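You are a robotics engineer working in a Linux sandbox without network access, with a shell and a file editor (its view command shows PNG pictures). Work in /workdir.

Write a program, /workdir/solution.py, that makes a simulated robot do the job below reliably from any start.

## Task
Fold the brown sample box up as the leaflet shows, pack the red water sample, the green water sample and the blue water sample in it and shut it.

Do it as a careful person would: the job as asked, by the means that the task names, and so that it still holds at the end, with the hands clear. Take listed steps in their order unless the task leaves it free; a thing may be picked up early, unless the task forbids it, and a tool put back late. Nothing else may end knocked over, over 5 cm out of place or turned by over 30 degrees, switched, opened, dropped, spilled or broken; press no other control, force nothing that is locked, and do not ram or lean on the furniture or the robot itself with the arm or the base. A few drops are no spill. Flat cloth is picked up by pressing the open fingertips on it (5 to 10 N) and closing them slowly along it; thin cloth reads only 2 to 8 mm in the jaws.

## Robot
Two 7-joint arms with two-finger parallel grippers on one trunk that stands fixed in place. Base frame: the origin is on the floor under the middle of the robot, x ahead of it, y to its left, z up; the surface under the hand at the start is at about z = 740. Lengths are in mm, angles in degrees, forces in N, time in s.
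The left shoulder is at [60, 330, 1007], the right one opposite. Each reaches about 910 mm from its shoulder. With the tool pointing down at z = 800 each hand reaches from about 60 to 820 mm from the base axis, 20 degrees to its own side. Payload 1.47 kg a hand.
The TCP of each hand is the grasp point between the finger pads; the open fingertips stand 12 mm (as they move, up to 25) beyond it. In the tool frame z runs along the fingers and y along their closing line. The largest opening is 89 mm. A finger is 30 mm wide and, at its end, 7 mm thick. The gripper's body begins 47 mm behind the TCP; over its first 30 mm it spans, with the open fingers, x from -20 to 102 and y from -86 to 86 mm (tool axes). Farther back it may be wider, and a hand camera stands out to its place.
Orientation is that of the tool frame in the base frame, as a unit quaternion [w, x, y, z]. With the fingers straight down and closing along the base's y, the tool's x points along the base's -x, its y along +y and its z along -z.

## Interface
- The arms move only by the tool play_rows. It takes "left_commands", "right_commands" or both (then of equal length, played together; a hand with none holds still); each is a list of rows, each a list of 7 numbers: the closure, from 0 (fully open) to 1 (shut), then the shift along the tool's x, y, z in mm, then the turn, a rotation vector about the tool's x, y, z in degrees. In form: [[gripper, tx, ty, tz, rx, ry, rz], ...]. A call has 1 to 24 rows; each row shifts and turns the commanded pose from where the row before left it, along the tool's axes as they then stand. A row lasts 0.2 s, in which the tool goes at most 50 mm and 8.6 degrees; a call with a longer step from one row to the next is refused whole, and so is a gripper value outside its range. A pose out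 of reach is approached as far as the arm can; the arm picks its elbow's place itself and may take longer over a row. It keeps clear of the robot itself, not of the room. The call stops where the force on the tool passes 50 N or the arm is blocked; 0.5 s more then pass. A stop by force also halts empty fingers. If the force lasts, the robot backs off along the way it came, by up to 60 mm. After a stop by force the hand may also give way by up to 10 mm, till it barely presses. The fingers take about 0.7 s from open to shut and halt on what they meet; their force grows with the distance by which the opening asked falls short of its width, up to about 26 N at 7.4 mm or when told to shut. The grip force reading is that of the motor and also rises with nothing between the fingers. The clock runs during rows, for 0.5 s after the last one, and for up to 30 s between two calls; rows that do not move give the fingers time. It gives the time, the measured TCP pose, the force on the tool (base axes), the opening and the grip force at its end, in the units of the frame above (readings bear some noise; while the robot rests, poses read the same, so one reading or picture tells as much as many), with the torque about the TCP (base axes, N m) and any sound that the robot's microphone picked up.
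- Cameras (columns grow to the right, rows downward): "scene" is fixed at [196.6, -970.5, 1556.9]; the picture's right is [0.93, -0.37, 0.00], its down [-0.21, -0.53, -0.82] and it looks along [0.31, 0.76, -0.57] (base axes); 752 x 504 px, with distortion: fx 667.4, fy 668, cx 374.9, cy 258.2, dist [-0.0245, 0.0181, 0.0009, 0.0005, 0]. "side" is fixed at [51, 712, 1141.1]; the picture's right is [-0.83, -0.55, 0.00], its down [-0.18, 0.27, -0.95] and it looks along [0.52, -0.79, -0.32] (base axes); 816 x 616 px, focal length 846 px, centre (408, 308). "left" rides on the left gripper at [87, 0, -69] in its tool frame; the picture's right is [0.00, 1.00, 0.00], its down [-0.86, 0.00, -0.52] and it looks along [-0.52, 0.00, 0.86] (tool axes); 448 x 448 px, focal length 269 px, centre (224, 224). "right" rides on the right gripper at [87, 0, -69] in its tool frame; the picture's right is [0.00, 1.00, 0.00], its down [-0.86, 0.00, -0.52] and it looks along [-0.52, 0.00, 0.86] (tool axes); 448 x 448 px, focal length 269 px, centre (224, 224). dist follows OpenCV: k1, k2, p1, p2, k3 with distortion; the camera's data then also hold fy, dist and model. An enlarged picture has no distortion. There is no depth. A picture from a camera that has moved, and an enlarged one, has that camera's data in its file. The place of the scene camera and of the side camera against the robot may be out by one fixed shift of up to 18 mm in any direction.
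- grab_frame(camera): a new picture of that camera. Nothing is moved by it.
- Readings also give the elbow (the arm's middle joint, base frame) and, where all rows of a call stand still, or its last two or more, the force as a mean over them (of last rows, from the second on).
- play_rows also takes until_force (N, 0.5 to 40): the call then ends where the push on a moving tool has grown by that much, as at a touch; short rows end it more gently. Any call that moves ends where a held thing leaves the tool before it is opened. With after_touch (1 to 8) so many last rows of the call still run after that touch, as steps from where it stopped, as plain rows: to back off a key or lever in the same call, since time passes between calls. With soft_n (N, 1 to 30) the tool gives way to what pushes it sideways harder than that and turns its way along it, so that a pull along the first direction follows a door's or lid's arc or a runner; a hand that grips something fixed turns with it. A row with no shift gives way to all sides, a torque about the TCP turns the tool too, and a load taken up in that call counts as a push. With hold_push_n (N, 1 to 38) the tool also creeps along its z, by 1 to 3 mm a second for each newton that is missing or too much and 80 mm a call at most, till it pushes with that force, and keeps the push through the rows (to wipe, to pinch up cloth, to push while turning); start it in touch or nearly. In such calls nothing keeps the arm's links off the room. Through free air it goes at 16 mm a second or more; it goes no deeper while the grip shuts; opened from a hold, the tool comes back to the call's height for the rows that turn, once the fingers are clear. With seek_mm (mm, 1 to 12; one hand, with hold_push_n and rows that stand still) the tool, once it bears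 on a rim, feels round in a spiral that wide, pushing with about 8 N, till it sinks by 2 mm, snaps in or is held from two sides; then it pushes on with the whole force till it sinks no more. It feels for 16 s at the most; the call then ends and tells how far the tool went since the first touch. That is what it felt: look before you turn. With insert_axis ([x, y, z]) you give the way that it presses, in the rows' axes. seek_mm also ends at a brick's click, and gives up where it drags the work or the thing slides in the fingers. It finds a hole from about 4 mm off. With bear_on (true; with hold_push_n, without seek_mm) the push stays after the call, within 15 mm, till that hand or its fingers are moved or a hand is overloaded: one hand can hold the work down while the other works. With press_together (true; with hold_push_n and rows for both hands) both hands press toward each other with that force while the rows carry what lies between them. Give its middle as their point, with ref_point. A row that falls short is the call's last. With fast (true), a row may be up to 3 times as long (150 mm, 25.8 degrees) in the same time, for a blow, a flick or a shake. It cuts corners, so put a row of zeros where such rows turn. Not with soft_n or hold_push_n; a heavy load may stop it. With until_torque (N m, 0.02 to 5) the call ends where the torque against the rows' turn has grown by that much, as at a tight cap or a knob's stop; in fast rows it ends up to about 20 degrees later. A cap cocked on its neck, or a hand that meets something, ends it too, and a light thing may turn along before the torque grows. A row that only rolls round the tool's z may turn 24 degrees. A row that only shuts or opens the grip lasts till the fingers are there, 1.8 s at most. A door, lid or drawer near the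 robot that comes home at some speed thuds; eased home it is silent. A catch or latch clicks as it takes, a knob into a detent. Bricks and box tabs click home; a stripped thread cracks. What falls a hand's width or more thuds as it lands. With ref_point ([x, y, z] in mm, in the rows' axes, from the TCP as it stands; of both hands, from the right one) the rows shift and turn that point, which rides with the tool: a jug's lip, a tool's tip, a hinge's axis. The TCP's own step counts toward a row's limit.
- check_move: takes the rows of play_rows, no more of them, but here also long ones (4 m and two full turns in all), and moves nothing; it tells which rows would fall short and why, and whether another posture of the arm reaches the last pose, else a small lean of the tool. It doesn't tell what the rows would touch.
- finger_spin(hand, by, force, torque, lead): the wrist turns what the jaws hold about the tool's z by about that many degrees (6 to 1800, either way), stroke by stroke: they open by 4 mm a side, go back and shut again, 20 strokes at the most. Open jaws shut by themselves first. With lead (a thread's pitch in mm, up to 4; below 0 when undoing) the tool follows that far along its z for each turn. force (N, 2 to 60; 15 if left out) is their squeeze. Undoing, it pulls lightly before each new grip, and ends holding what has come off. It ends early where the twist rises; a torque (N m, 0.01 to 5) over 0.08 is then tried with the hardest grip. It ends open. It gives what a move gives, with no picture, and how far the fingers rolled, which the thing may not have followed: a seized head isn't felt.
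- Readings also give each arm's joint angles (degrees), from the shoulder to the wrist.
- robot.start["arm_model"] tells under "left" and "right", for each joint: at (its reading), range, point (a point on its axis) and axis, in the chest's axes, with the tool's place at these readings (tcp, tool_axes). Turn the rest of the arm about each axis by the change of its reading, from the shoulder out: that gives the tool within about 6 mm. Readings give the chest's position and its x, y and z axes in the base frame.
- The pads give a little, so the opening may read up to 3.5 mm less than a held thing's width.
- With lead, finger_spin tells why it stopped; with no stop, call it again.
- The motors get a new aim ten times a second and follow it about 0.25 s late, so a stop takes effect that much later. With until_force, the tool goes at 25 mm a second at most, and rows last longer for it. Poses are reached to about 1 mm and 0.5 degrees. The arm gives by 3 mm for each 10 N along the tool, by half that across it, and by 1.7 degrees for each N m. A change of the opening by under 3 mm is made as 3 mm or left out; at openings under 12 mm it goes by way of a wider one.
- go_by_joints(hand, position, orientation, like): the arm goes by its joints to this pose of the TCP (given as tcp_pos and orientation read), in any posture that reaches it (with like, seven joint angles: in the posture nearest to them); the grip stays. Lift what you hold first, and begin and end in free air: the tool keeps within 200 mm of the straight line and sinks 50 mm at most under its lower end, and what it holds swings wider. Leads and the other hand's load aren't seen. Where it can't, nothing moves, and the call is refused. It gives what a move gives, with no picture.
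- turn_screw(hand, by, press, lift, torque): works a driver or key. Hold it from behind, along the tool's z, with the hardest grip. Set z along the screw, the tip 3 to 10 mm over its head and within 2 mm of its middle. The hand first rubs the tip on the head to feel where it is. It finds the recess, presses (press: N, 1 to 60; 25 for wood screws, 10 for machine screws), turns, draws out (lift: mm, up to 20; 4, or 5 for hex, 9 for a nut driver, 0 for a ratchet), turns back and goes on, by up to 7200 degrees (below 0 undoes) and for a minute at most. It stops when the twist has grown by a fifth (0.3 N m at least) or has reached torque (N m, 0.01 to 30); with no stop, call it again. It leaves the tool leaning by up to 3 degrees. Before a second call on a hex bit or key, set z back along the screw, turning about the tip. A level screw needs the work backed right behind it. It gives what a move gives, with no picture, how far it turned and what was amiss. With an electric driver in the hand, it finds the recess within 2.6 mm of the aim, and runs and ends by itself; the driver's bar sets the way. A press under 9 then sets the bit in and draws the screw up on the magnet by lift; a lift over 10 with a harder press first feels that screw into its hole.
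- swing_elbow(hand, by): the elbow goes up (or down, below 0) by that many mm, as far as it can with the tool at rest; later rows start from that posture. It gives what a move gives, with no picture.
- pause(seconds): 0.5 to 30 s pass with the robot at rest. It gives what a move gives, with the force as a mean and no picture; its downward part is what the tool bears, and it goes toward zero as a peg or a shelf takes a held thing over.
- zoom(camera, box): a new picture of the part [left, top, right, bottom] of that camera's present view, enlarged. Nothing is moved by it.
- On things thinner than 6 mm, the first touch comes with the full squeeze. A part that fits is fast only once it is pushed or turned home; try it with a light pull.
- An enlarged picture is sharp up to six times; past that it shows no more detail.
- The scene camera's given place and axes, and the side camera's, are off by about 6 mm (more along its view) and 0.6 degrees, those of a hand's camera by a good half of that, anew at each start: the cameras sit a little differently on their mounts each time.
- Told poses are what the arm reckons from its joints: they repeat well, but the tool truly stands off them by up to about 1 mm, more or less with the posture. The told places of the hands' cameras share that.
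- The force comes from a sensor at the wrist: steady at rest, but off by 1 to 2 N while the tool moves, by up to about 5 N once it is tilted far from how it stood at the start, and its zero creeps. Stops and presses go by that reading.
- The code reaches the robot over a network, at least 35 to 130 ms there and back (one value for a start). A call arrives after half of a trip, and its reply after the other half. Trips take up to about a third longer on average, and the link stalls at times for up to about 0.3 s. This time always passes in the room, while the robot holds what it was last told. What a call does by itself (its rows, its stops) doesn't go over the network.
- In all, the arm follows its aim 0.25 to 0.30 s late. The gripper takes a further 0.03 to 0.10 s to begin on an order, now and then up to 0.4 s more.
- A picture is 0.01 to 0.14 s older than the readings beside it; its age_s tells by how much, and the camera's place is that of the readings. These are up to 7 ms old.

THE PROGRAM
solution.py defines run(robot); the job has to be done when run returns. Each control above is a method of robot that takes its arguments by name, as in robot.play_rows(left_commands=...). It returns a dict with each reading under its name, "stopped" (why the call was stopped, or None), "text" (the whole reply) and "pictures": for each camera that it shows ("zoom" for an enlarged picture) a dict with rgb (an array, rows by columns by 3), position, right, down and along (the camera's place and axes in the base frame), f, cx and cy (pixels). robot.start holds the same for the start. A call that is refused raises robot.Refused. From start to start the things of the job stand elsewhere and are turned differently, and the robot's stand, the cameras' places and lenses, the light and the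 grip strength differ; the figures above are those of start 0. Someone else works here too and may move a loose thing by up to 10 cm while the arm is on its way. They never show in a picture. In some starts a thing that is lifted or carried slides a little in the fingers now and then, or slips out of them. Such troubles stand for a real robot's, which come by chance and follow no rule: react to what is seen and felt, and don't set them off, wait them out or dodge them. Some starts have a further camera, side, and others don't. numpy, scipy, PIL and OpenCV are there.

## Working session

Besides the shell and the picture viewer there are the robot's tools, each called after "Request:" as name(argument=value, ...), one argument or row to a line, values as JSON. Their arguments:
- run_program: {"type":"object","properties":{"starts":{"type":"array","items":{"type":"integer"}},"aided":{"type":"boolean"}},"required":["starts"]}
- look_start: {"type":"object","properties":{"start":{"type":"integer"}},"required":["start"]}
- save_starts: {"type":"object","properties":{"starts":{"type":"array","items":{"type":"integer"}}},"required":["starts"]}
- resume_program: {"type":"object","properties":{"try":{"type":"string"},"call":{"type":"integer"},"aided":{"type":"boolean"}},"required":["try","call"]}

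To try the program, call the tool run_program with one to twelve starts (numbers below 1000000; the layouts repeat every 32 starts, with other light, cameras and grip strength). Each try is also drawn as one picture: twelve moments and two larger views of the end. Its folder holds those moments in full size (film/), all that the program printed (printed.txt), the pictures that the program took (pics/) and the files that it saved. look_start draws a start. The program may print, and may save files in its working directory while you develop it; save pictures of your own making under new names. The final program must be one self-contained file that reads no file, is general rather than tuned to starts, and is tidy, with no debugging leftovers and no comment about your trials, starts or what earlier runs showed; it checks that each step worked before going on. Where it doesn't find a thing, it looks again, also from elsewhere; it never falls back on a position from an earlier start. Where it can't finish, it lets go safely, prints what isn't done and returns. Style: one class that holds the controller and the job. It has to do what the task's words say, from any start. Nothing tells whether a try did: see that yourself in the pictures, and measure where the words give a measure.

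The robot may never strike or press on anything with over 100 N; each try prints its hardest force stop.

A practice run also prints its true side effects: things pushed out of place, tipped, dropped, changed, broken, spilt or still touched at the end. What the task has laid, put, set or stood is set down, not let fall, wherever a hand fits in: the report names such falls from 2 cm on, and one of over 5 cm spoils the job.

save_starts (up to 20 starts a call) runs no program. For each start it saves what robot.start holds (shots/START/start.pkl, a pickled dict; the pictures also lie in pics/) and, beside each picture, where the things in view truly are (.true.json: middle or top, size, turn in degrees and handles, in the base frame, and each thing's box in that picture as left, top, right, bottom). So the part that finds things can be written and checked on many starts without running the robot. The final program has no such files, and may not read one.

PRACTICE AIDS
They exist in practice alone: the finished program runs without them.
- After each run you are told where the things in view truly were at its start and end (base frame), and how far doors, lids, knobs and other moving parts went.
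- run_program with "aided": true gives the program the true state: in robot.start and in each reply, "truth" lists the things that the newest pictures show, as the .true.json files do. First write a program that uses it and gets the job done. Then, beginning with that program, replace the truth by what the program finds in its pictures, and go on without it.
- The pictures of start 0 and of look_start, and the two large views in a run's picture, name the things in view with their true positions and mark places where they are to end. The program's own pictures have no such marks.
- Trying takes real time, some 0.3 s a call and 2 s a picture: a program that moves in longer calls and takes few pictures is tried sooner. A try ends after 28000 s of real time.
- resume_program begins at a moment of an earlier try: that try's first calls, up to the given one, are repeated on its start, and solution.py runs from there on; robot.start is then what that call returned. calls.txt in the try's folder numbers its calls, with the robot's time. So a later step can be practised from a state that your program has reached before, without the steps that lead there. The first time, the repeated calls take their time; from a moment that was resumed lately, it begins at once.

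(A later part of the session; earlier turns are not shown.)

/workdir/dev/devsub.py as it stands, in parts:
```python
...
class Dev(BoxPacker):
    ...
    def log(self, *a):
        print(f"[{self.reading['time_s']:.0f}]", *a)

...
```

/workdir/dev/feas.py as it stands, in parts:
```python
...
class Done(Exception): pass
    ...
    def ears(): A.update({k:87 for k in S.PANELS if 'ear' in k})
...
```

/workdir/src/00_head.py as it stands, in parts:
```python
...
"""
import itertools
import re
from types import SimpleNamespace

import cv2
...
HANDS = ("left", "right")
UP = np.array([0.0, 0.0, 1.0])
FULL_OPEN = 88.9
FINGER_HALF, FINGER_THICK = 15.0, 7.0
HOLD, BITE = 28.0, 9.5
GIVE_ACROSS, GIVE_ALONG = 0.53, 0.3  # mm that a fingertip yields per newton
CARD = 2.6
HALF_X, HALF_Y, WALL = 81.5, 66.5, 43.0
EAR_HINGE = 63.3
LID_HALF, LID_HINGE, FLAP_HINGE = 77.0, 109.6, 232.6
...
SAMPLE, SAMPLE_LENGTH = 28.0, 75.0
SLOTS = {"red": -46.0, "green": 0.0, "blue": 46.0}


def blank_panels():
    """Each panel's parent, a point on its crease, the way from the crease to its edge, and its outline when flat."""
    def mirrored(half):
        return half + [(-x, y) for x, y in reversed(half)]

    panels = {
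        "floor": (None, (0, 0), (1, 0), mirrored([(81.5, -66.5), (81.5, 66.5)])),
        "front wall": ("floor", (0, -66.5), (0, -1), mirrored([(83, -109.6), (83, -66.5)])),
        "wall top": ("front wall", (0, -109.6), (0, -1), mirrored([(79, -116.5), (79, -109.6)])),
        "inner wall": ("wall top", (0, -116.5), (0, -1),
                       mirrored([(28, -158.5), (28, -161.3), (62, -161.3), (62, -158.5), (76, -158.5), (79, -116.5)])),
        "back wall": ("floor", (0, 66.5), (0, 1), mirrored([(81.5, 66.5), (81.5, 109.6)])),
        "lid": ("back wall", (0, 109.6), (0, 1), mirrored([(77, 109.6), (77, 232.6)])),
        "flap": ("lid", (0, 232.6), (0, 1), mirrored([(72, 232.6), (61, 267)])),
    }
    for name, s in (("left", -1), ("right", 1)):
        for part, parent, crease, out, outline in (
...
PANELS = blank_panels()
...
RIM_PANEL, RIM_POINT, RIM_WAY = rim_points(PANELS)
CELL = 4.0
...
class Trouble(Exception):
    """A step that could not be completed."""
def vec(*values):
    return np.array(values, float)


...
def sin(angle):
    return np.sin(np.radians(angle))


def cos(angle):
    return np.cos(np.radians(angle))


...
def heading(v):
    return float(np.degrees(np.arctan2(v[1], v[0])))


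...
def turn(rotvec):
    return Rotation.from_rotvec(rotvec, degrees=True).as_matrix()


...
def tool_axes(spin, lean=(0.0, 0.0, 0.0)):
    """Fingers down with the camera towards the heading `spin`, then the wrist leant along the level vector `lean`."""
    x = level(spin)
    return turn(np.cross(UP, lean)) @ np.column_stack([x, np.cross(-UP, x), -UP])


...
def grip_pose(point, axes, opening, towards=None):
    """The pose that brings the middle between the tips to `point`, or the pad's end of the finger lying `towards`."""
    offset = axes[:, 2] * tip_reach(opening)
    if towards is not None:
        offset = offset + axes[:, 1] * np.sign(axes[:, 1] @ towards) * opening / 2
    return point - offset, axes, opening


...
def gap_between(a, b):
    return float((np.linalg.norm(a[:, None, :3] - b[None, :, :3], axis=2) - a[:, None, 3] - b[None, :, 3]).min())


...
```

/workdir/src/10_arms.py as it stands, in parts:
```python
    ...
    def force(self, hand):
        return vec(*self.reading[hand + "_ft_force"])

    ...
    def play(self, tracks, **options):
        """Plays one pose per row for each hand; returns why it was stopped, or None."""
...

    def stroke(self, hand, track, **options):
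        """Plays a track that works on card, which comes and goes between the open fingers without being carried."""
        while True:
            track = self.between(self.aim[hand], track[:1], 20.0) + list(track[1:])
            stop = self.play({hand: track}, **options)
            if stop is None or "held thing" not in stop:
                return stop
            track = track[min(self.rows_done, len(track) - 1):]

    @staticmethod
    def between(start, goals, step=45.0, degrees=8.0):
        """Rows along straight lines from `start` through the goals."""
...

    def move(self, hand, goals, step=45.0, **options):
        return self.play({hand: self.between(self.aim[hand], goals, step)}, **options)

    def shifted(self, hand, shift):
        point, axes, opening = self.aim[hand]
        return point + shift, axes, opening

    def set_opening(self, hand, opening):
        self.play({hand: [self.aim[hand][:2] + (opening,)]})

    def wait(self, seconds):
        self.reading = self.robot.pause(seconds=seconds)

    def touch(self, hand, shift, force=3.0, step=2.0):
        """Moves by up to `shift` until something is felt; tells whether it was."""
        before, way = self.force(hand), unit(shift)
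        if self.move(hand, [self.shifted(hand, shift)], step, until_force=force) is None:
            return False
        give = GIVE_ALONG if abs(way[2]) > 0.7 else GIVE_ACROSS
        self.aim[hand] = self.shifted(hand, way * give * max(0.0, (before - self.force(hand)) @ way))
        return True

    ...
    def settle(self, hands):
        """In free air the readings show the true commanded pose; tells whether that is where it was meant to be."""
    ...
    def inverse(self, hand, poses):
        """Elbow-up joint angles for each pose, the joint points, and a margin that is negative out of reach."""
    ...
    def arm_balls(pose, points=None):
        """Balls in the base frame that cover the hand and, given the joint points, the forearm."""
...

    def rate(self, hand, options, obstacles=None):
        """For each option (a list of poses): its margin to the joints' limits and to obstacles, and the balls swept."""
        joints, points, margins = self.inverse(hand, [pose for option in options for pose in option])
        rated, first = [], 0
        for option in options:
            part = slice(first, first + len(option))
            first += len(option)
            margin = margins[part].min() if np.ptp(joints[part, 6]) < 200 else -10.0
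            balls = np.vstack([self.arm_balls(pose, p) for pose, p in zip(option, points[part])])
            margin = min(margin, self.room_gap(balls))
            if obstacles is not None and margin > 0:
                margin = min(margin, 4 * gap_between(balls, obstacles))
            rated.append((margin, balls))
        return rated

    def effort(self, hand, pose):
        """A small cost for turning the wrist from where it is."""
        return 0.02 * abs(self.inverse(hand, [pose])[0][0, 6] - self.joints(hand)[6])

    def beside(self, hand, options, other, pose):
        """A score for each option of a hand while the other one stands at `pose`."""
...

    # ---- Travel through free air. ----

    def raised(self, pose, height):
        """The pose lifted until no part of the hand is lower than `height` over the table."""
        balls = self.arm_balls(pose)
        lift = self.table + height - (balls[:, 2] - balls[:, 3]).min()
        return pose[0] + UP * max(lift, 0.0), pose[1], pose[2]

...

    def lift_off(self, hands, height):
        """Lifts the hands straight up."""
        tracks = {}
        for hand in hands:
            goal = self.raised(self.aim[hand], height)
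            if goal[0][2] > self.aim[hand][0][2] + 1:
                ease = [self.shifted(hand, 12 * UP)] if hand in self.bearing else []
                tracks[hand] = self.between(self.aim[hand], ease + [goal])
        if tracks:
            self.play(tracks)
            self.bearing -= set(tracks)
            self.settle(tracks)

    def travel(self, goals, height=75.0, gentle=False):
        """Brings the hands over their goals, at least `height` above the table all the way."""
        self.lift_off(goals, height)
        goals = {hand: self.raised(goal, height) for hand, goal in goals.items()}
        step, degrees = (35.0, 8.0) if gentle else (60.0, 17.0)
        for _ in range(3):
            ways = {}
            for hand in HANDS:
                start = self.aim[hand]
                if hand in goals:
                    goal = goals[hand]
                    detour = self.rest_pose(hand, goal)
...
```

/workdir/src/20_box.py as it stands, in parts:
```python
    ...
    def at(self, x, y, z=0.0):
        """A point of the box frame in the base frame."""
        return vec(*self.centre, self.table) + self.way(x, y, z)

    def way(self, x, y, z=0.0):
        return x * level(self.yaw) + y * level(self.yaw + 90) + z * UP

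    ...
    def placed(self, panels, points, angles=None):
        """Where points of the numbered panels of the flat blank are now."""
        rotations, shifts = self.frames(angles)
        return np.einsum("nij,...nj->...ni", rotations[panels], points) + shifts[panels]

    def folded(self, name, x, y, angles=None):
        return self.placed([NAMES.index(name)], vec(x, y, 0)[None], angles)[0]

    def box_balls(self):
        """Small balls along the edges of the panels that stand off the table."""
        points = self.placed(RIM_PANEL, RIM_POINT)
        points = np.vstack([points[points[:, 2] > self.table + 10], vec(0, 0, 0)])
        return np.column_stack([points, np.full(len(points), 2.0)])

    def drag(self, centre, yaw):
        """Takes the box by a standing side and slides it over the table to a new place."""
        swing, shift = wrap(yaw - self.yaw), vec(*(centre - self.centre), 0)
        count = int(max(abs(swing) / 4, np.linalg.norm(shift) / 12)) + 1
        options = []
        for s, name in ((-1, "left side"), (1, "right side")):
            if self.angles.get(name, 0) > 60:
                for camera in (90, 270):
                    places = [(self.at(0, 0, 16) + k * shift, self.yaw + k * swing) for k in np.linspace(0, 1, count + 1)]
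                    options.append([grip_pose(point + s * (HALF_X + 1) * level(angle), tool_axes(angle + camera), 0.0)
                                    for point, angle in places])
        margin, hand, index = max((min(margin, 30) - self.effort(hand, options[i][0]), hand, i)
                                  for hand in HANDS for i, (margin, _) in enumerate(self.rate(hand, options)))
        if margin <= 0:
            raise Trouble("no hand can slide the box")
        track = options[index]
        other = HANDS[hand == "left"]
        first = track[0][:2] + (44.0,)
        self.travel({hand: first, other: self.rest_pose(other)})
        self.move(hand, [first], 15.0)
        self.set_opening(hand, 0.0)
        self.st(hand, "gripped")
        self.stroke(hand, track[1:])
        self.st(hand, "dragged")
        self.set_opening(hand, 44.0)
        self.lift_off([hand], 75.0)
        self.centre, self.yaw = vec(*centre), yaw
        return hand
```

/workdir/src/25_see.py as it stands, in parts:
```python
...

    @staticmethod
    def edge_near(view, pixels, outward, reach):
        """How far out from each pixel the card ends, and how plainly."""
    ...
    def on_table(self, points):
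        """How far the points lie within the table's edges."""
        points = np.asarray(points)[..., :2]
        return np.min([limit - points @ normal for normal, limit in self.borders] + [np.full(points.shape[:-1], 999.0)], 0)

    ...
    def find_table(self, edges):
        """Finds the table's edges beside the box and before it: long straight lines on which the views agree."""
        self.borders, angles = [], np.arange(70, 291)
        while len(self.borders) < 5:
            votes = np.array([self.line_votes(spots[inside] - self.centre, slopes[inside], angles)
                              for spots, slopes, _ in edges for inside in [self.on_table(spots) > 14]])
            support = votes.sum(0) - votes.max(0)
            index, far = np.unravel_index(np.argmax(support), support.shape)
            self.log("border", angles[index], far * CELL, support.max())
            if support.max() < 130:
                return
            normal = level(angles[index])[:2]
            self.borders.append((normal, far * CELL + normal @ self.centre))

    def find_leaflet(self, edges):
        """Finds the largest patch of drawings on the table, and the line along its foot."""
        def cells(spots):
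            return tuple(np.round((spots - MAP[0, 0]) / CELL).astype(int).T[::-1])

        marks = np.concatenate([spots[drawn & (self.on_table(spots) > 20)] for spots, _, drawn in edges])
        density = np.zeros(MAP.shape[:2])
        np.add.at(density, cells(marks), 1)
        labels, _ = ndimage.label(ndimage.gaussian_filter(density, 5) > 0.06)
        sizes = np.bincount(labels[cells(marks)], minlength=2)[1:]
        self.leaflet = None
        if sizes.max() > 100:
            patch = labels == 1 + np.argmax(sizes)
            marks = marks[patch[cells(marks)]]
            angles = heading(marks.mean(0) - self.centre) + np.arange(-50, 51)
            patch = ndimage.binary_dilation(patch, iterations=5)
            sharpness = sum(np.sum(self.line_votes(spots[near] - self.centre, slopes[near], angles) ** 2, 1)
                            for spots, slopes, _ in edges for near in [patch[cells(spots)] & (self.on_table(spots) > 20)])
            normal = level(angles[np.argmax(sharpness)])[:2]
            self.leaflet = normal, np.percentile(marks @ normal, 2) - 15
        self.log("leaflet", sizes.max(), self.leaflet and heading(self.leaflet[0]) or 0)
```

View /tmp/m.png

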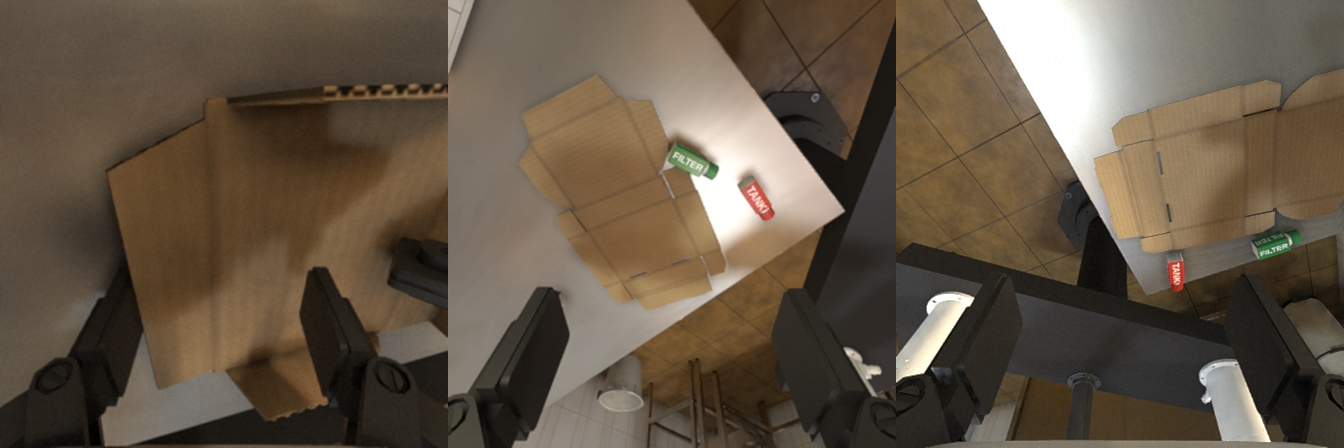

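```bash
cd /workdir && mkdir -p old && cp -r src old/src_v1 && python3 - <<'E'
import re
p='/workdir/src/00_head.py'; s=open(p).read()
s=s.replace('''import itertools
import re
''','''import itertools
import re
from contextlib import contextmanager
''')
s=s.replace('''SLOTS = {"red": -46.0, "green": 0.0, "blue": 46.0}
''','''SLOTS = {"red": -46.0, "green": 0.0, "blue": 46.0}
SIDES = {"left": -1, "right": 1}
EARS = [f"{side} {end} ear" for end in ("back", "front") for side in SIDES]

# The steps in their order, named after the panel that they move, and the angles at which they leave the creases.
FOLDS = {
    **{f"{side} side": {f"{side} side": 81.0} for side in SIDES},
    **{ear: {ear: 87.0} for ear in EARS},
    "front wall": {"front wall": 49.0, "wall top": 18.0, "inner wall": 61.0},
    "inner wall": dict.fromkeys(["front wall", "wall top", "inner wall", "left side", "right side", *EARS], 90.0),
    **{f"{side} wing": {f"{side} wing": 92.0} for side in SIDES},
    "flap": {"flap": 56.0},
    "back wall": {"back wall": 49.0, "lid": 23.0},
    "lid": {"back wall": 88.0, "lid": 94.0, "flap": 86.0},
}

# Places from which the hands look at a spot: how far ahead of it, how far to their own side, and their heading.
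VIEWPOINTS = ((-30, 190, 90), (0, 230, 200), (40, 160, 20))
''')
open(p,'w').write(s)

p='/workdir/src/10_arms.py'; s=open(p).read()
s=s.replace('''    def stroke(self, hand, track, **options):
        """Plays a track that works on card, which comes and goes between the open fingers without being carried."""
        while True:
            track = self.between(self.aim[hand], track[:1], 20.0) + list(track[1:])
            stop = self.play({hand: track}, **options)
            if stop is None or "held thing" not in stop:
                return stop
            track = track[min(self.rows_done, len(track) - 1):]
''','''    def stroke(self, hand, track):
        """Plays a track to its end; card may come and go between the fingers on the way."""
        while True:
            track = self.between(self.aim[hand], track[:1]) + list(track[1:])
            stop = self.play({hand: track})
            if stop is None:
                return
            if "held thing" not in stop:
                raise Trouble(f"the {hand} hand is blocked")
            track = track[min(self.rows_done, len(track) - 1):]
''')
s=s.replace('''    def move(self, hand, goals, step=45.0, **options):
        return self.play({hand: self.between(self.aim[hand], goals, step)}, **options)
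''','''    def move(self, hand, goals, step=45.0):
        self.stroke(hand, self.between(self.aim[hand], goals, step))
''')
s=s.replace('''        if self.move(hand, [self.shifted(hand, shift)], step, until_force=force) is None:
''','''        if self.play({hand: self.between(self.aim[hand], [self.shifted(hand, shift)], step)}, until_force=force) is None:
''')
a=s.index('    def rate(self'); b=s.index('    def effort(self')
s=s[:a]+'''    def rate(self, hand, options, obstacles=None):
        """For each option (a list of poses, entered from above): its margin to the arm's limits and to obstacles,
        and the balls that it sweeps."""
        height = self.headroom()
        options = [[self.raised(option[0], height), *option] for option in options]
        joints, points, margins = self.inverse(hand, [pose for option in options for pose in option])
        rated, first = [], 0
        for option in options:
            part = slice(first + 1, first + len(option))
            margin = margins[first:part.stop].min() if np.ptp(joints[first:part.stop, 6]) < 200 else -10.0
            first, balls = part.stop, None
            if margin > 0:
                balls = np.vstack([self.arm_balls(pose, p) for pose, p in zip(option[1:], points[part])])
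                margin = min(margin, self.room_gap(balls))
            if obstacles is not None and margin > 0:
                margin = min(margin, 4 * gap_between(balls, obstacles))
            rated.append((margin, balls))
        return rated

'''+s[b:]
a=s.index('    def effort(self'); b=s.index('    # ---- Travel')
s=s[:a]+'''    def efforts(self, hand, options):
        """A small cost for turning the wrist from where it is to the start of each option."""
        return 0.02 * np.abs(self.inverse(hand, [option[0] for option in options])[0][:, 6] - self.joints(hand)[6])

    def choose_one(self, options, obstacles=None, costs=0.0):
        """The best option for either hand, or None."""
        best = None
        for hand in HANDS:
            rated = self.rate(hand, options, obstacles)
            for index, ((margin, _), cost) in enumerate(zip(rated, self.efforts(hand, options) + costs)):
                score = min(margin, 20.0) - cost
                if margin > 0 and (best is None or score > best.score):
                    best = SimpleNamespace(score=score, hand=hand, index=index)
        return best

    def beside(self, hand, options, other, pose):
        """The margin of each option of a hand while the other one stands at `pose`."""
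        obstacle = self.arm_balls(pose, self.inverse(other, [pose])[1][0])
        return [min(margin, gap_between(balls, obstacle), 25.0) if margin > 0 else margin
                for margin, balls in self.rate(hand, options)]

    def choose_pair(self, step):
        """The best way to share a step between a working hand and a holding hand, or None."""
        best, obstacles = None, self.box_balls()
        for worker, holder in (HANDS, HANDS[::-1]):
            works = self.rate(worker, step.options)
            if max(margin for margin, _ in works) <= 0:
                continue
            holds = list(zip(self.rate(holder, step.holds, obstacles), self.efforts(holder, step.holds)))
            for index, ((work_margin, work_balls), effort) in enumerate(zip(works, self.efforts(worker, step.options))):
                if work_margin > 0 and step.helps:
                    work_margin = min(work_margin, max(self.beside(holder, step.helps[index], worker, step.options[index][-1])))
                for hold, ((hold_margin, hold_balls), hold_effort) in enumerate(holds):
                    margin, cost = min(work_margin, hold_margin, 30.0), effort + hold_effort
                    if margin > 0 and (best is None or margin - cost > best.score):
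                        margin = min(margin, gap_between(work_balls, hold_balls))
                        if margin > 0 and (best is None or margin - cost > best.score):
                            best = SimpleNamespace(score=margin - cost, margin=margin, worker=worker, index=index,
                                                   holder=holder, hold=hold, balls=np.vstack([work_balls, hold_balls]))
        return best

    def room_gap(self, balls):
        """How clear the balls are of the leaflet and the table; low fingertips must have the table under them."""
        bottoms = balls[:, 2] - balls[:, 3] - self.table
        return min((self.off_leaflet(balls[:, :3]) - balls[:, 3]).min(), 2 * bottoms[balls[:, 3] > 8].min(),
                   2 * self.on_table(balls[bottoms < 9]).min(initial=999.0))

'''+s[b:]
s=s.replace('''    def lift_off(self, hands, height):
        """Lifts the hands straight up."""
        tracks = {}
''','''    def lift_off(self, hands, height=None):
        """Lifts the hands straight up."""
        tracks, height = {}, height or self.headroom()
''')
s=s.replace('''    def travel(self, goals, height=75.0, gentle=False):
        """Brings the hands over their goals, at least `height` above the table all the way."""
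        self.lift_off(goals, height)
''','''    def travel(self, goals, height=None, gentle=False):
        """Brings the hands over their goals, at least `height` above the table all the way."""
        height = height or self.headroom()
        self.lift_off(goals, height)
''')
open(p,'w').write(s)

p='/workdir/src/20_box.py'; s=open(p).read()
s=s[:s.index('    def drag(self')]+'''    def headroom(self):
        """A height over the table at which a hand passes over everything on it."""
        return max(70.0, self.placed(RIM_PANEL, RIM_POINT)[:, 2].max() - self.table + 22)

    def outline(self):
        """The corners of the box as seen from above, a convex polygon."""
        return cv2.convexHull(self.placed(RIM_PANEL, RIM_POINT)[:, :2].astype(np.float32))[:, 0]

    @contextmanager
    def supposing(self, place=None, angles=None):
        """For planning: as if the box stood at `place` (x, y, yaw), folded to `angles`."""
        true = self.centre, self.yaw, self.angles
        if place is not None:
            self.centre, self.yaw = vec(*place[:2]), place[2]
        self.angles = {**self.angles, **(angles or {})}
        try:
            yield
        finally:
            self.centre, self.yaw, self.angles = true
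'''
open(p,'w').write(s)

p='/workdir/src/25_see.py'; s=open(p).read()
s=s.replace('''            self.log("border", angles[index], far * CELL, support.max())
            if support.max() < 130:''','''            if support.max() < 260:''')
s=s.replace('''
        self.log("leaflet", sizes.max(), self.leaflet and heading(self.leaflet[0]) or 0)''','')
s=s.replace('''    @staticmethod
    def line_votes''','''    def off_leaflet(self, points):
        """How far the points lie before the leaflet, which leans back from its foot."""
        if self.leaflet is None:
            return np.full(len(points), 999.0)
        normal, foot = self.leaflet
        heights = points[:, 2] - self.table
        return np.maximum((foot - points[:, :2] @ normal) * cos(25) + heights * sin(25), heights - 280)

    @staticmethod
    def line_votes''')
open(p,'w').write(s if s.endswith('\n') else s+'\n')
E
cat > src/30_fold.py <<'E'

    # ---- Folding: one hand bears on the blank while the other works. ----

    @staticmethod
    def step(options, holds, force, work, helps=None):
        """A step: the working hand's options, the poses from which the other hand may bear down with `force`, and
        `work(hand, option's index)`. `helps` lists for each option how the other hand may join in at its end."""
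        return SimpleNamespace(options=options, holds=holds, force=force, work=work, helps=helps)

    def step_for(self, name):
        s = SIDES.get(name.split()[0])
        if name.endswith("side"):
            return self.raise_panel(name, 143.0, 15.0, [self.at(-s * x, 0) for x in (60, 45, 30)])
        if name.endswith("wing"):
            return self.raise_panel(name, 165.0, 8.0, [self.at(-s * x, 186) for x in (60, 45, 30)])
        if name == "flap":
            return self.raise_panel(name, 100.0, 8.0, [self.at(0, y) for y in (128, 140)])
        if name.endswith("ear"):
            return self.fold_ear(name)
        return {"front wall": self.bend_front, "inner wall": self.latch_front,
                "back wall": self.raise_lid, "lid": self.shut_lid}[name]()

    @staticmethod
    def tip_pose(point, away, lean, camera):
        """The shut hand, leaning `away`, with the lowest edge of its tip at `point`."""
        corner = (FINGER_HALF if camera % 180 == 0 else FINGER_THICK) * (cos(lean) * away - sin(lean) * UP) * (lean > 0)
        return grip_pose(point - corner, tool_axes(heading(away) + camera, lean * away), 0.0)

    def hold_options(self, points, away, leans=(0, 20, 40), cameras=(0, 90, 180, 270)):
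        """Poses of the shut hand just over the given points of the blank, leaning `away` more or less."""
        return [[self.tip_pose(point + (CARD + 4.0) * UP, away, lean, camera)]
                for point, lean, camera in itertools.product(points, leans, cameras)]

    # A lane is the upright plane in which a hand works: (point under the crease, way out to the edge, hand's axes).

    @staticmethod
    def lanes(crease, out):
        """The hand may have its camera to either side."""
        return [(crease, out, tool_axes(heading(out) + camera)) for camera in (90, 270)]

    @staticmethod
    def pad_pose(lane, u, z, lean=6.0, opening=70.0):
        """The open hand, leaning outwards, with the lower end of its outer pad at (u, z)."""
        crease, out, axes = lane
        tilt = turn(np.cross(UP, lean * out))
        low = (FINGER_HALF - 3.0) * abs(axes[2, 0]) * (tilt @ UP)
        return grip_pose(crease + u * out + z * UP + low, tilt @ axes, opening, out)

    def push_pose(self, lane, lengths, angles, lean, opening, inset=10.0):
        """The outer pad behind a row of panels at the given angles, its tip `inset` short of the free edge."""
        def along(angle):
            return vec(cos(angle), sin(angle))

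        slopes = np.cumsum(angles)
        face = max(slopes[-1], 90.0 - lean)
        edge = CARD / 2 * (along(90) + along(slopes[-1] - 90)) + sum(n * along(a) for n, a in zip(lengths, slopes))
        normal = along(face - 90)
        clear = -min(normal @ (across * along(-lean) + up * along(90 - lean)) for across, up in ((0, 1.4), (2, 0), (7, 0)))
        snug = np.interp(slopes[-1], [40, 70], [2.0, 0.0]) * along(slopes[-1])
        return self.pad_pose(lane, *(edge - snug - inset * along(face) + clear * normal), lean, opening)

    @staticmethod
    def stages(table, steps):
        """Values between the rows of a table, changing by at most `steps` at a time."""
        table = np.array(table, float)
        rows = [table[0]]
        for a, b in zip(table, table[1:]):
            rows += list(np.linspace(a, b, int(np.ceil(np.max(np.abs(b - a) / steps))) + 1)[1:])
        return rows

    def catch_edge(self, hand, lane, reach, angle=45.0, grip=12.0):
        """Lifts a flat panel by friction on its edge, so that it stays off the table; returns the corrected lane."""
        crease, out, axes = lane
        for _ in range(3):
            self.move(hand, [self.pad_pose(lane, reach + 7, 5)])
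            if not self.touch(hand, -9 * UP, 2.0):
                raise Trouble("there is no table beside the edge of the card")
            floor = self.pose(hand)[0][2] - self.pad_pose(lane, 0, 0)[0][2]
            floor += 0.8 if floor < -0.7 else -0.4
            free, depth = self.force(hand), 4.5
            for _ in range(5):
                self.move(hand, [self.pad_pose(lane, reach - depth, floor)], 3.0)
                push = (self.force(hand) - free) @ out
                if push > BITE - 2.0:
                    break
                depth += 0.7 * (BITE - push)
            edge = (self.pose(hand)[0] - self.pad_pose(lane, 0, 0)[0]) @ out
            give = np.clip((edge - reach + depth) / max(push, 1.0), 0.5, 1.0)
            lifted = []
            for a in np.arange(5.0, angle + 1, 5.0):
                load = turn(vec(0, 0, a)) @ vec(np.interp(a, [0, 15], [BITE, grip]), -np.interp(a, [0, 10, 40], [0, 2.5, 4]), 0)
                lifted.append(self.pad_pose(lane, edge - reach * (1 - cos(a)) - give * load[0],
                                            floor + reach * sin(a) - GIVE_ALONG * load[1]))
            self.stroke(hand, lifted)
            caught = (self.force(hand) - free) @ out > 1.8
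            self.move(hand, [self.pad_pose(lane, reach + 10, reach * sin(angle) + 4)], 12.0)
            if caught:
                return crease + (edge - reach + 1.6) * out + floor * UP, out, axes
        raise Trouble("the edge of the card cannot be lifted")

    def get_behind(self, hand, lane, first):
        """Brings the pad down outside a lifted edge and slides it in to the pose `first`."""
        point, axes, opening = first
        self.move(hand, [(point + 14 * lane[1] + 12 * UP, axes, opening), (point + 10 * lane[1], axes, opening)], 9.0)
        self.move(hand, [first], 4.0)

    def raise_panel(self, name, angle, dwell, hold_points):
        """Takes a side, a wing or the flap by its edge and holds it bent over to `angle`, since card springs back."""
        _, crease, out, outline = PANELS[name]
        reach, start = max((np.array(outline) - crease) @ out), self.angles.get(name, 0.0)
        lanes = self.lanes(self.at(*crease), self.way(*out))

        def bend(lane):
            table = [(np.degrees(np.arcsin(12.5 / reach)), 15, 70), (50, 18, 60), (100, 18, 30), (angle, 10 if angle < 150 else 4, 30)]
            rows = [row for row in self.stages(table, [8, 6, 10]) if row[0] > min(start, 90) - 25]
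            return [self.push_pose(lane, [reach], row[:1], *row[1:]) for row in rows]

        def work(hand, index):
            lane = lanes[index] if start > 20 else self.catch_edge(hand, lanes[index], reach)
            track = bend(lane)
            self.get_behind(hand, lane, track[0])
            self.stroke(hand, track[1:])
            self.wait(dwell)
            self.move(hand, track[:-11:-2], 15.0)

        options = [[self.pad_pose(lane, reach + 7, 60 if start > 20 else 5), self.pad_pose(lane, reach + 14, 14), *bend(lane)[::-7]]
                   for lane in lanes]
        return self.step(options, self.hold_options(hold_points, -self.way(*out)), HOLD, work)

    def fold_ear(self, name, angle=170.0):
        """Sweeps an ear round its crease until it nearly lies on the side."""
        side, end, _ = name.split()
        s, t = SIDES[side], 1 if end == "back" else -1
        slope, tip = 1 / np.tan(np.radians(self.angles[side + " side"])), 10.0
        inward, onward = self.way(-s, 0), self.way(0, t)
        frames = [tool_axes(self.yaw + camera) for camera in (0, 180)]

        def pose(psi, axes, clear=0.0):
            hinge = self.at(s * (HALF_X + (tip - CARD / 2) * slope + clear), t * EAR_HINGE, tip)
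            along, normal = cos(psi) * onward + sin(psi) * inward, sin(psi) * onward - cos(psi) * inward
            corner = sum(size * axis * np.tanh(8 * axis @ normal) for size, axis in ((FINGER_HALF, axes[:, 0]), (7.0, axes[:, 1])))
            return grip_pose(hinge + np.interp(psi, [0, 120, 160], [30, 30, 38]) * along + CARD / 2 * normal + corner, axes, 0.0)

        def work(hand, index):
            self.move(hand, [pose(psi, frames[index]) for psi in np.linspace(0, angle, 14)], 9.0)
            self.move(hand, [pose(psi, frames[index]) for psi in np.linspace(angle, 70, 6)], 15.0)

        options = [[pose(0, axes, 16 + 35 * slope), pose(90, axes), pose(angle, axes)] for axes in frames]
        holds = self.hold_options([self.at(0, y) for y in (140, 180, 220)], self.way(0, 1))
        if t > 0:
            holds += self.hold_options([self.at(0, -35)], self.way(0, -1))
        return self.step(options, holds, 15.0, work)

    def bend_front(self):
        """Raises the front wall and bends its inner part in over the ears."""
        out, lengths = self.way(0, -1), (43.1, 6.9, 42.0)
        lanes = self.lanes(self.at(0, -HALF_Y), out)

        def bend(lane):
            table = [(0, 14, 1, 15, 70), (8, 28, 8, 18, 70), (60, 28, 8, 18, 40), (93, 28, 8, 22, 30), (93, 97, 12, 22, 30),
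                     (92, 97, 16, 20, 0), (90, 97, 34, 18, 0)]
            return [self.push_pose(lane, lengths, row[:3], *row[3:]) for row in self.stages(table, [6, 9, 9, 6, 12])]

        def work(hand, index):
            crease, _, axes = lanes[index]
            crease = self.catch_edge(hand, (crease + lengths[0] * out, out, axes), sum(lengths[1:]), 55.0)[0]
            lane = crease - lengths[0] * out, out, axes
            track = bend(lane)
            self.get_behind(hand, lane, track[0])
            self.stroke(hand, track[1:])
            self.wait(3.0)
            self.move(hand, track[:8:-2], 15.0)
            self.move(hand, [self.shifted(hand, 25 * out + 35 * UP)], 25.0)

        options = [[self.pad_pose(lane, 99, 5), self.pad_pose(lane, 106, 14), *bend(lane)[::-7]] for lane in lanes]
        return self.step(options, self.hold_options([self.at(0, y) for y in (35, 50)], -out), HOLD, work)

    def latch_front(self):
        """Pinches the inner wall against the front wall; the other hand then presses the tabs into their slots."""
        out = self.way(0, -1)
        plans = list(itertools.product(self.lanes(self.at(0, -HALF_Y), out), (-45, 45)))

        def pinch(lane, x):
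            table = [(40, 22, 20, FULL_OPEN), (20, 26, 28, FULL_OPEN), (1.5, 38, 32, FULL_OPEN), (1.5, 38, 32, 54),
                     (1.5, 28, 28, 47), (1.5, 16, 24, 40), (1.5, 13, 15, 30), (1.5, 12, 6, 17), (1.5, 12, 0, 4)]
            lane = (lane[0] + self.way(x, 0), out, turn(-20.0 * np.sign(x) * out) @ lane[2])
            track = [self.pad_pose(lane, *row) for row in self.stages(table, [6, 4, 5, 7])]
            return [(track[0][0] + 15 * out + 65 * UP, *track[0][1:]), *track]

        def presses(x):
            return [[self.tip_pose(self.at(-1.2 * x, -62.5, 56), self.way(-np.sign(x) * sin(aside), cos(aside)), lean, camera)]
                    for aside, lean, camera in itertools.product((50, 90), (20, 35, 50), (0, 90, 180, 270))]

        def work(hand, index):
            track = pinch(*plans[index])
            self.move(hand, track[1:2], 20.0)
            self.stroke(hand, track[2:] + track[-1:] * 2)
            presser = HANDS[hand == "left"]
            self.join_in(presser, helps[index], 65.0)
            self.touch(presser, -14 * UP, 3.0)
            clicks = 0
            for _ in range(7):
                room = SEAT - self.force(presser)[2]
                if clicks > 1 or room < 2:
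                    break
                self.move(presser, [self.shifted(presser, -min(3.5, GIVE_ALONG * room) * UP)], 2.0)
                clicks += self.heard("click")
            self.stroke(hand, [self.pose(hand)[:2] + (24.0,)])
            self.move(presser, [self.shifted(presser, 20 * UP)], 10.0)

        options = [[track[0], *track[::-9][::-1]] for track in (pinch(*plan) for plan in plans)]
        helps = [presses(x) for _, x in plans]
        return self.step(options, self.hold_options([self.at(0, y) for y in (35, 50)], -out), HOLD, work, helps)

    def join_in(self, hand, options, height, liking=0.0):
        """Brings a hand to the start of the option that best suits beside the other hand; returns its index."""
        other = HANDS[hand == "left"]
        margins = vec(*self.beside(hand, options, other, self.pose(other)))
        index = int(np.argmax(np.where(margins > 0, margins + liking - self.efforts(hand, options), margins - 99)))
        if margins[index] < -5:
            raise Trouble("there is no room for the second hand")
        self.travel({hand: options[index][0]}, height)
        self.move(hand, options[index][:1], 10.0)
        return index
E
cat > src/40_lid.py <<'E'

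    # ---- The lid. The holding hand bears on the middle sample. ----

    def lid_holds(self):
        return self.hold_options([self.at(0, -8, SAMPLE)], self.way(0, -1), (35, 50), (0, 90, 270))

    def raise_lid(self):
        """Lifts the lid by a wing, then pushes it over so that it stays upright."""
        out = self.way(0, 1)
        rising = self.stages([(8, 3), (30, 9), (90, 12), (90, 45)], 6.0)
        plans = list(itertools.product(SIDES, (0, 180)))

        def lift(side, camera):
            track = []
            for back, lid in np.linspace((0, 0), (45, 14), 13):
                point = self.folded(f"{side} wing", SIDES[side] * (LID_HALF + 13), 190, {"back wall": back, "lid": lid})
                track.append(grip_pose(point, tool_axes(self.yaw + 90 + camera, (25 - back - lid) * out), 0.0))
            return track

        def push(camera, back, lid, inset=18.0):
            slope = back + lid
            lean = np.interp(slope, [70, 110], [20, 35])
            face = max(slope, 90 - lean)
            corner = self.folded("lid", 0, FLAP_HINGE, {"back wall": back, "lid": lid})
            point = corner + (2.0 * sin(face) - inset * cos(face)) * out - (CARD / 2 * cos(face) + inset * sin(face)) * UP
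            return grip_pose(point + FINGER_HALF * (cos(lean) * out - sin(lean) * UP), tool_axes(self.yaw + 90 + camera, lean * out), 0.0)

        def work(hand, index):
            track = lift(*plans[index])
            self.set_opening(hand, 0.0)
            self.stroke(hand, track[1:])
            self.move(hand, track[:4:-1])
            self.set_opening(hand, 36.0)
            self.move(hand, [self.shifted(hand, 55 * UP)], 15.0)
            track = [push(plans[index][1], *row) for row in rising]
            point, axes, opening = track[0]
            self.move(hand, [(point + 45 * out + 90 * UP, axes, opening), (point + 40 * out, axes, opening)], 20.0)
            self.move(hand, track[:1], 6.0)
            self.stroke(hand, track[1:])
            self.wait(8.0)
            self.move(hand, track[:-14:-2], 20.0)
            self.move(hand, [self.shifted(hand, 30 * out + 30 * UP)])

        options = []
        for plan in plans:
            track, (point, axes, opening) = lift(*plan), push(plan[1], *rising[0])
            options.append([track[0][:2] + (36.0,), *track[4::4], (point + 40 * out, axes, opening),
                            *(push(plan[1], *row) for row in rising[::-4])])
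        return self.step(options, self.lid_holds(), 14.0, work)

    def clamp_pose(self, camera, back, lid, opening=85.0):
        """The open hand behind the lid: its inner fingertip presses the lid, its outer pad ends behind the back wall."""
        out, slope = self.way(0, 1), back + lid
        hinge = self.folded("lid", 0, LID_HINGE, {"back wall": back})
        along, normal = cos(slope) * out + sin(slope) * UP, sin(slope) * out - cos(slope) * UP
        lean = min(np.interp(slope, [90, 130], [34, 30]), np.degrees(np.arcsin(min(1.0, (14 + 80 * sin(max(slope, 90))) / opening))))
        across = cos(lean) * out - sin(lean) * UP
        clear = CARD / 2 + max(0.0, FINGER_THICK * across @ normal)
        reach = np.interp(slope, [90, 150], [100, 80])
        if slope > 150:
            reach = min(84.0, (self.at(0, HALF_Y + 1.0) - hinge - clear * normal - opening * across) @ out / cos(slope))
        point = hinge + reach * along + clear * normal
        return grip_pose(point, tool_axes(self.yaw + 90 + camera, lean * out), opening, -out)

    def tuck_pose(self, camera, lid, flap, beyond=0.0, lean=8.0):
        """The shut hand in front of the lid, the inner edge of its tip on the flap's outer face."""
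        out = self.way(0, 1)
        face = 91.0 + lid + flap
        point = self.folded("flap", 0, FLAP_HINGE + 22.0, {"back wall": 91.0, "lid": lid, "flap": flap})
        point = point + (CARD / 2 - beyond) * (sin(face) * out - cos(face) * UP)
        corner = (FINGER_HALF if camera % 180 == 0 else FINGER_THICK) * (cos(lean) * out + sin(lean) * UP)
        return grip_pose(point - corner, tool_axes(self.yaw - 90 + camera, -lean * out), 0.0)

    def shut_lid(self):
        """One hand brings the lid down while the other bends the flap in behind the front wall, where it wedges."""
        out, cameras, tuckers = self.way(0, 1), (90, 270), (0, 90, 270)
        upright, lowered = self.stages([(50, 25), (90, 25), (91, 38)], 5.0), self.stages([(91, 38), (91, 68)], 5.0)

        def entry(pose, shift):
            return pose[0] + shift * out, *pose[1:]

        def work(hand, index):
            camera, other = cameras[index], HANDS[hand == "left"]
            self.move(hand, [self.clamp_pose(camera, *row) for row in upright], 15.0)
            self.move(other, [self.shifted(other, 6 * UP), self.shifted(other, 10 * UP - 90 * self.aim[other][1][:, 2]),
                              self.shifted(other, 60 * UP - 150 * out)])
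            self.bearing.discard(other)
            self.settle([other])
            self.stroke(hand, [self.clamp_pose(camera, *row) for row in lowered[1:]])
            tucker = tuckers[self.join_in(other, tucks, 70.0, vec(5, 0, 0))]
            self.move(other, [self.tuck_pose(tucker, 68, 50, -10)], 15.0)
            self.stroke(other, [self.tuck_pose(tucker, 68, flap, beyond) for flap, beyond in np.linspace((52, 0), (102, TUCK), 12)])
            for lid, flap in np.linspace((68, 102), (75.5, 97), 4)[1:]:
                if self.play({hand: [self.clamp_pose(camera, 91, lid)], other: [self.tuck_pose(tucker, lid, flap, TUCK)]}):
                    raise Trouble("the flap does not go in")
            self.move(other, [self.shifted(other, -15 * out + 3 * UP)], 4.0)
            self.move(other, [self.shifted(other, -30 * out + 40 * UP)], 15.0)
            self.stroke(hand, [self.clamp_pose(camera, 91, lid) for lid in np.linspace(79, 92, 8)])
            self.wait(3.0)
            self.move(hand, [self.shifted(hand, 5 * out + 8 * UP), self.shifted(hand, 10 * out + 70 * UP)], 8.0)

        tucks = [[entry(self.tuck_pose(camera, 68, 50, -10), -40), self.tuck_pose(camera, 68, 102, TUCK)] for camera in tuckers]
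        options = [[entry(self.clamp_pose(camera, *upright[0]), 35), *(self.clamp_pose(camera, *row) for row in upright[::-4])]
                   for camera in cameras]
        later = [[self.clamp_pose(camera, 91, lid) for lid in (92, 55, 68)] for camera in cameras]
        return self.step(options, self.lid_holds(), 14.0, work, [tucks] * 2, later)
E
rm src/40_pack.py
```

```text
(no output)
```

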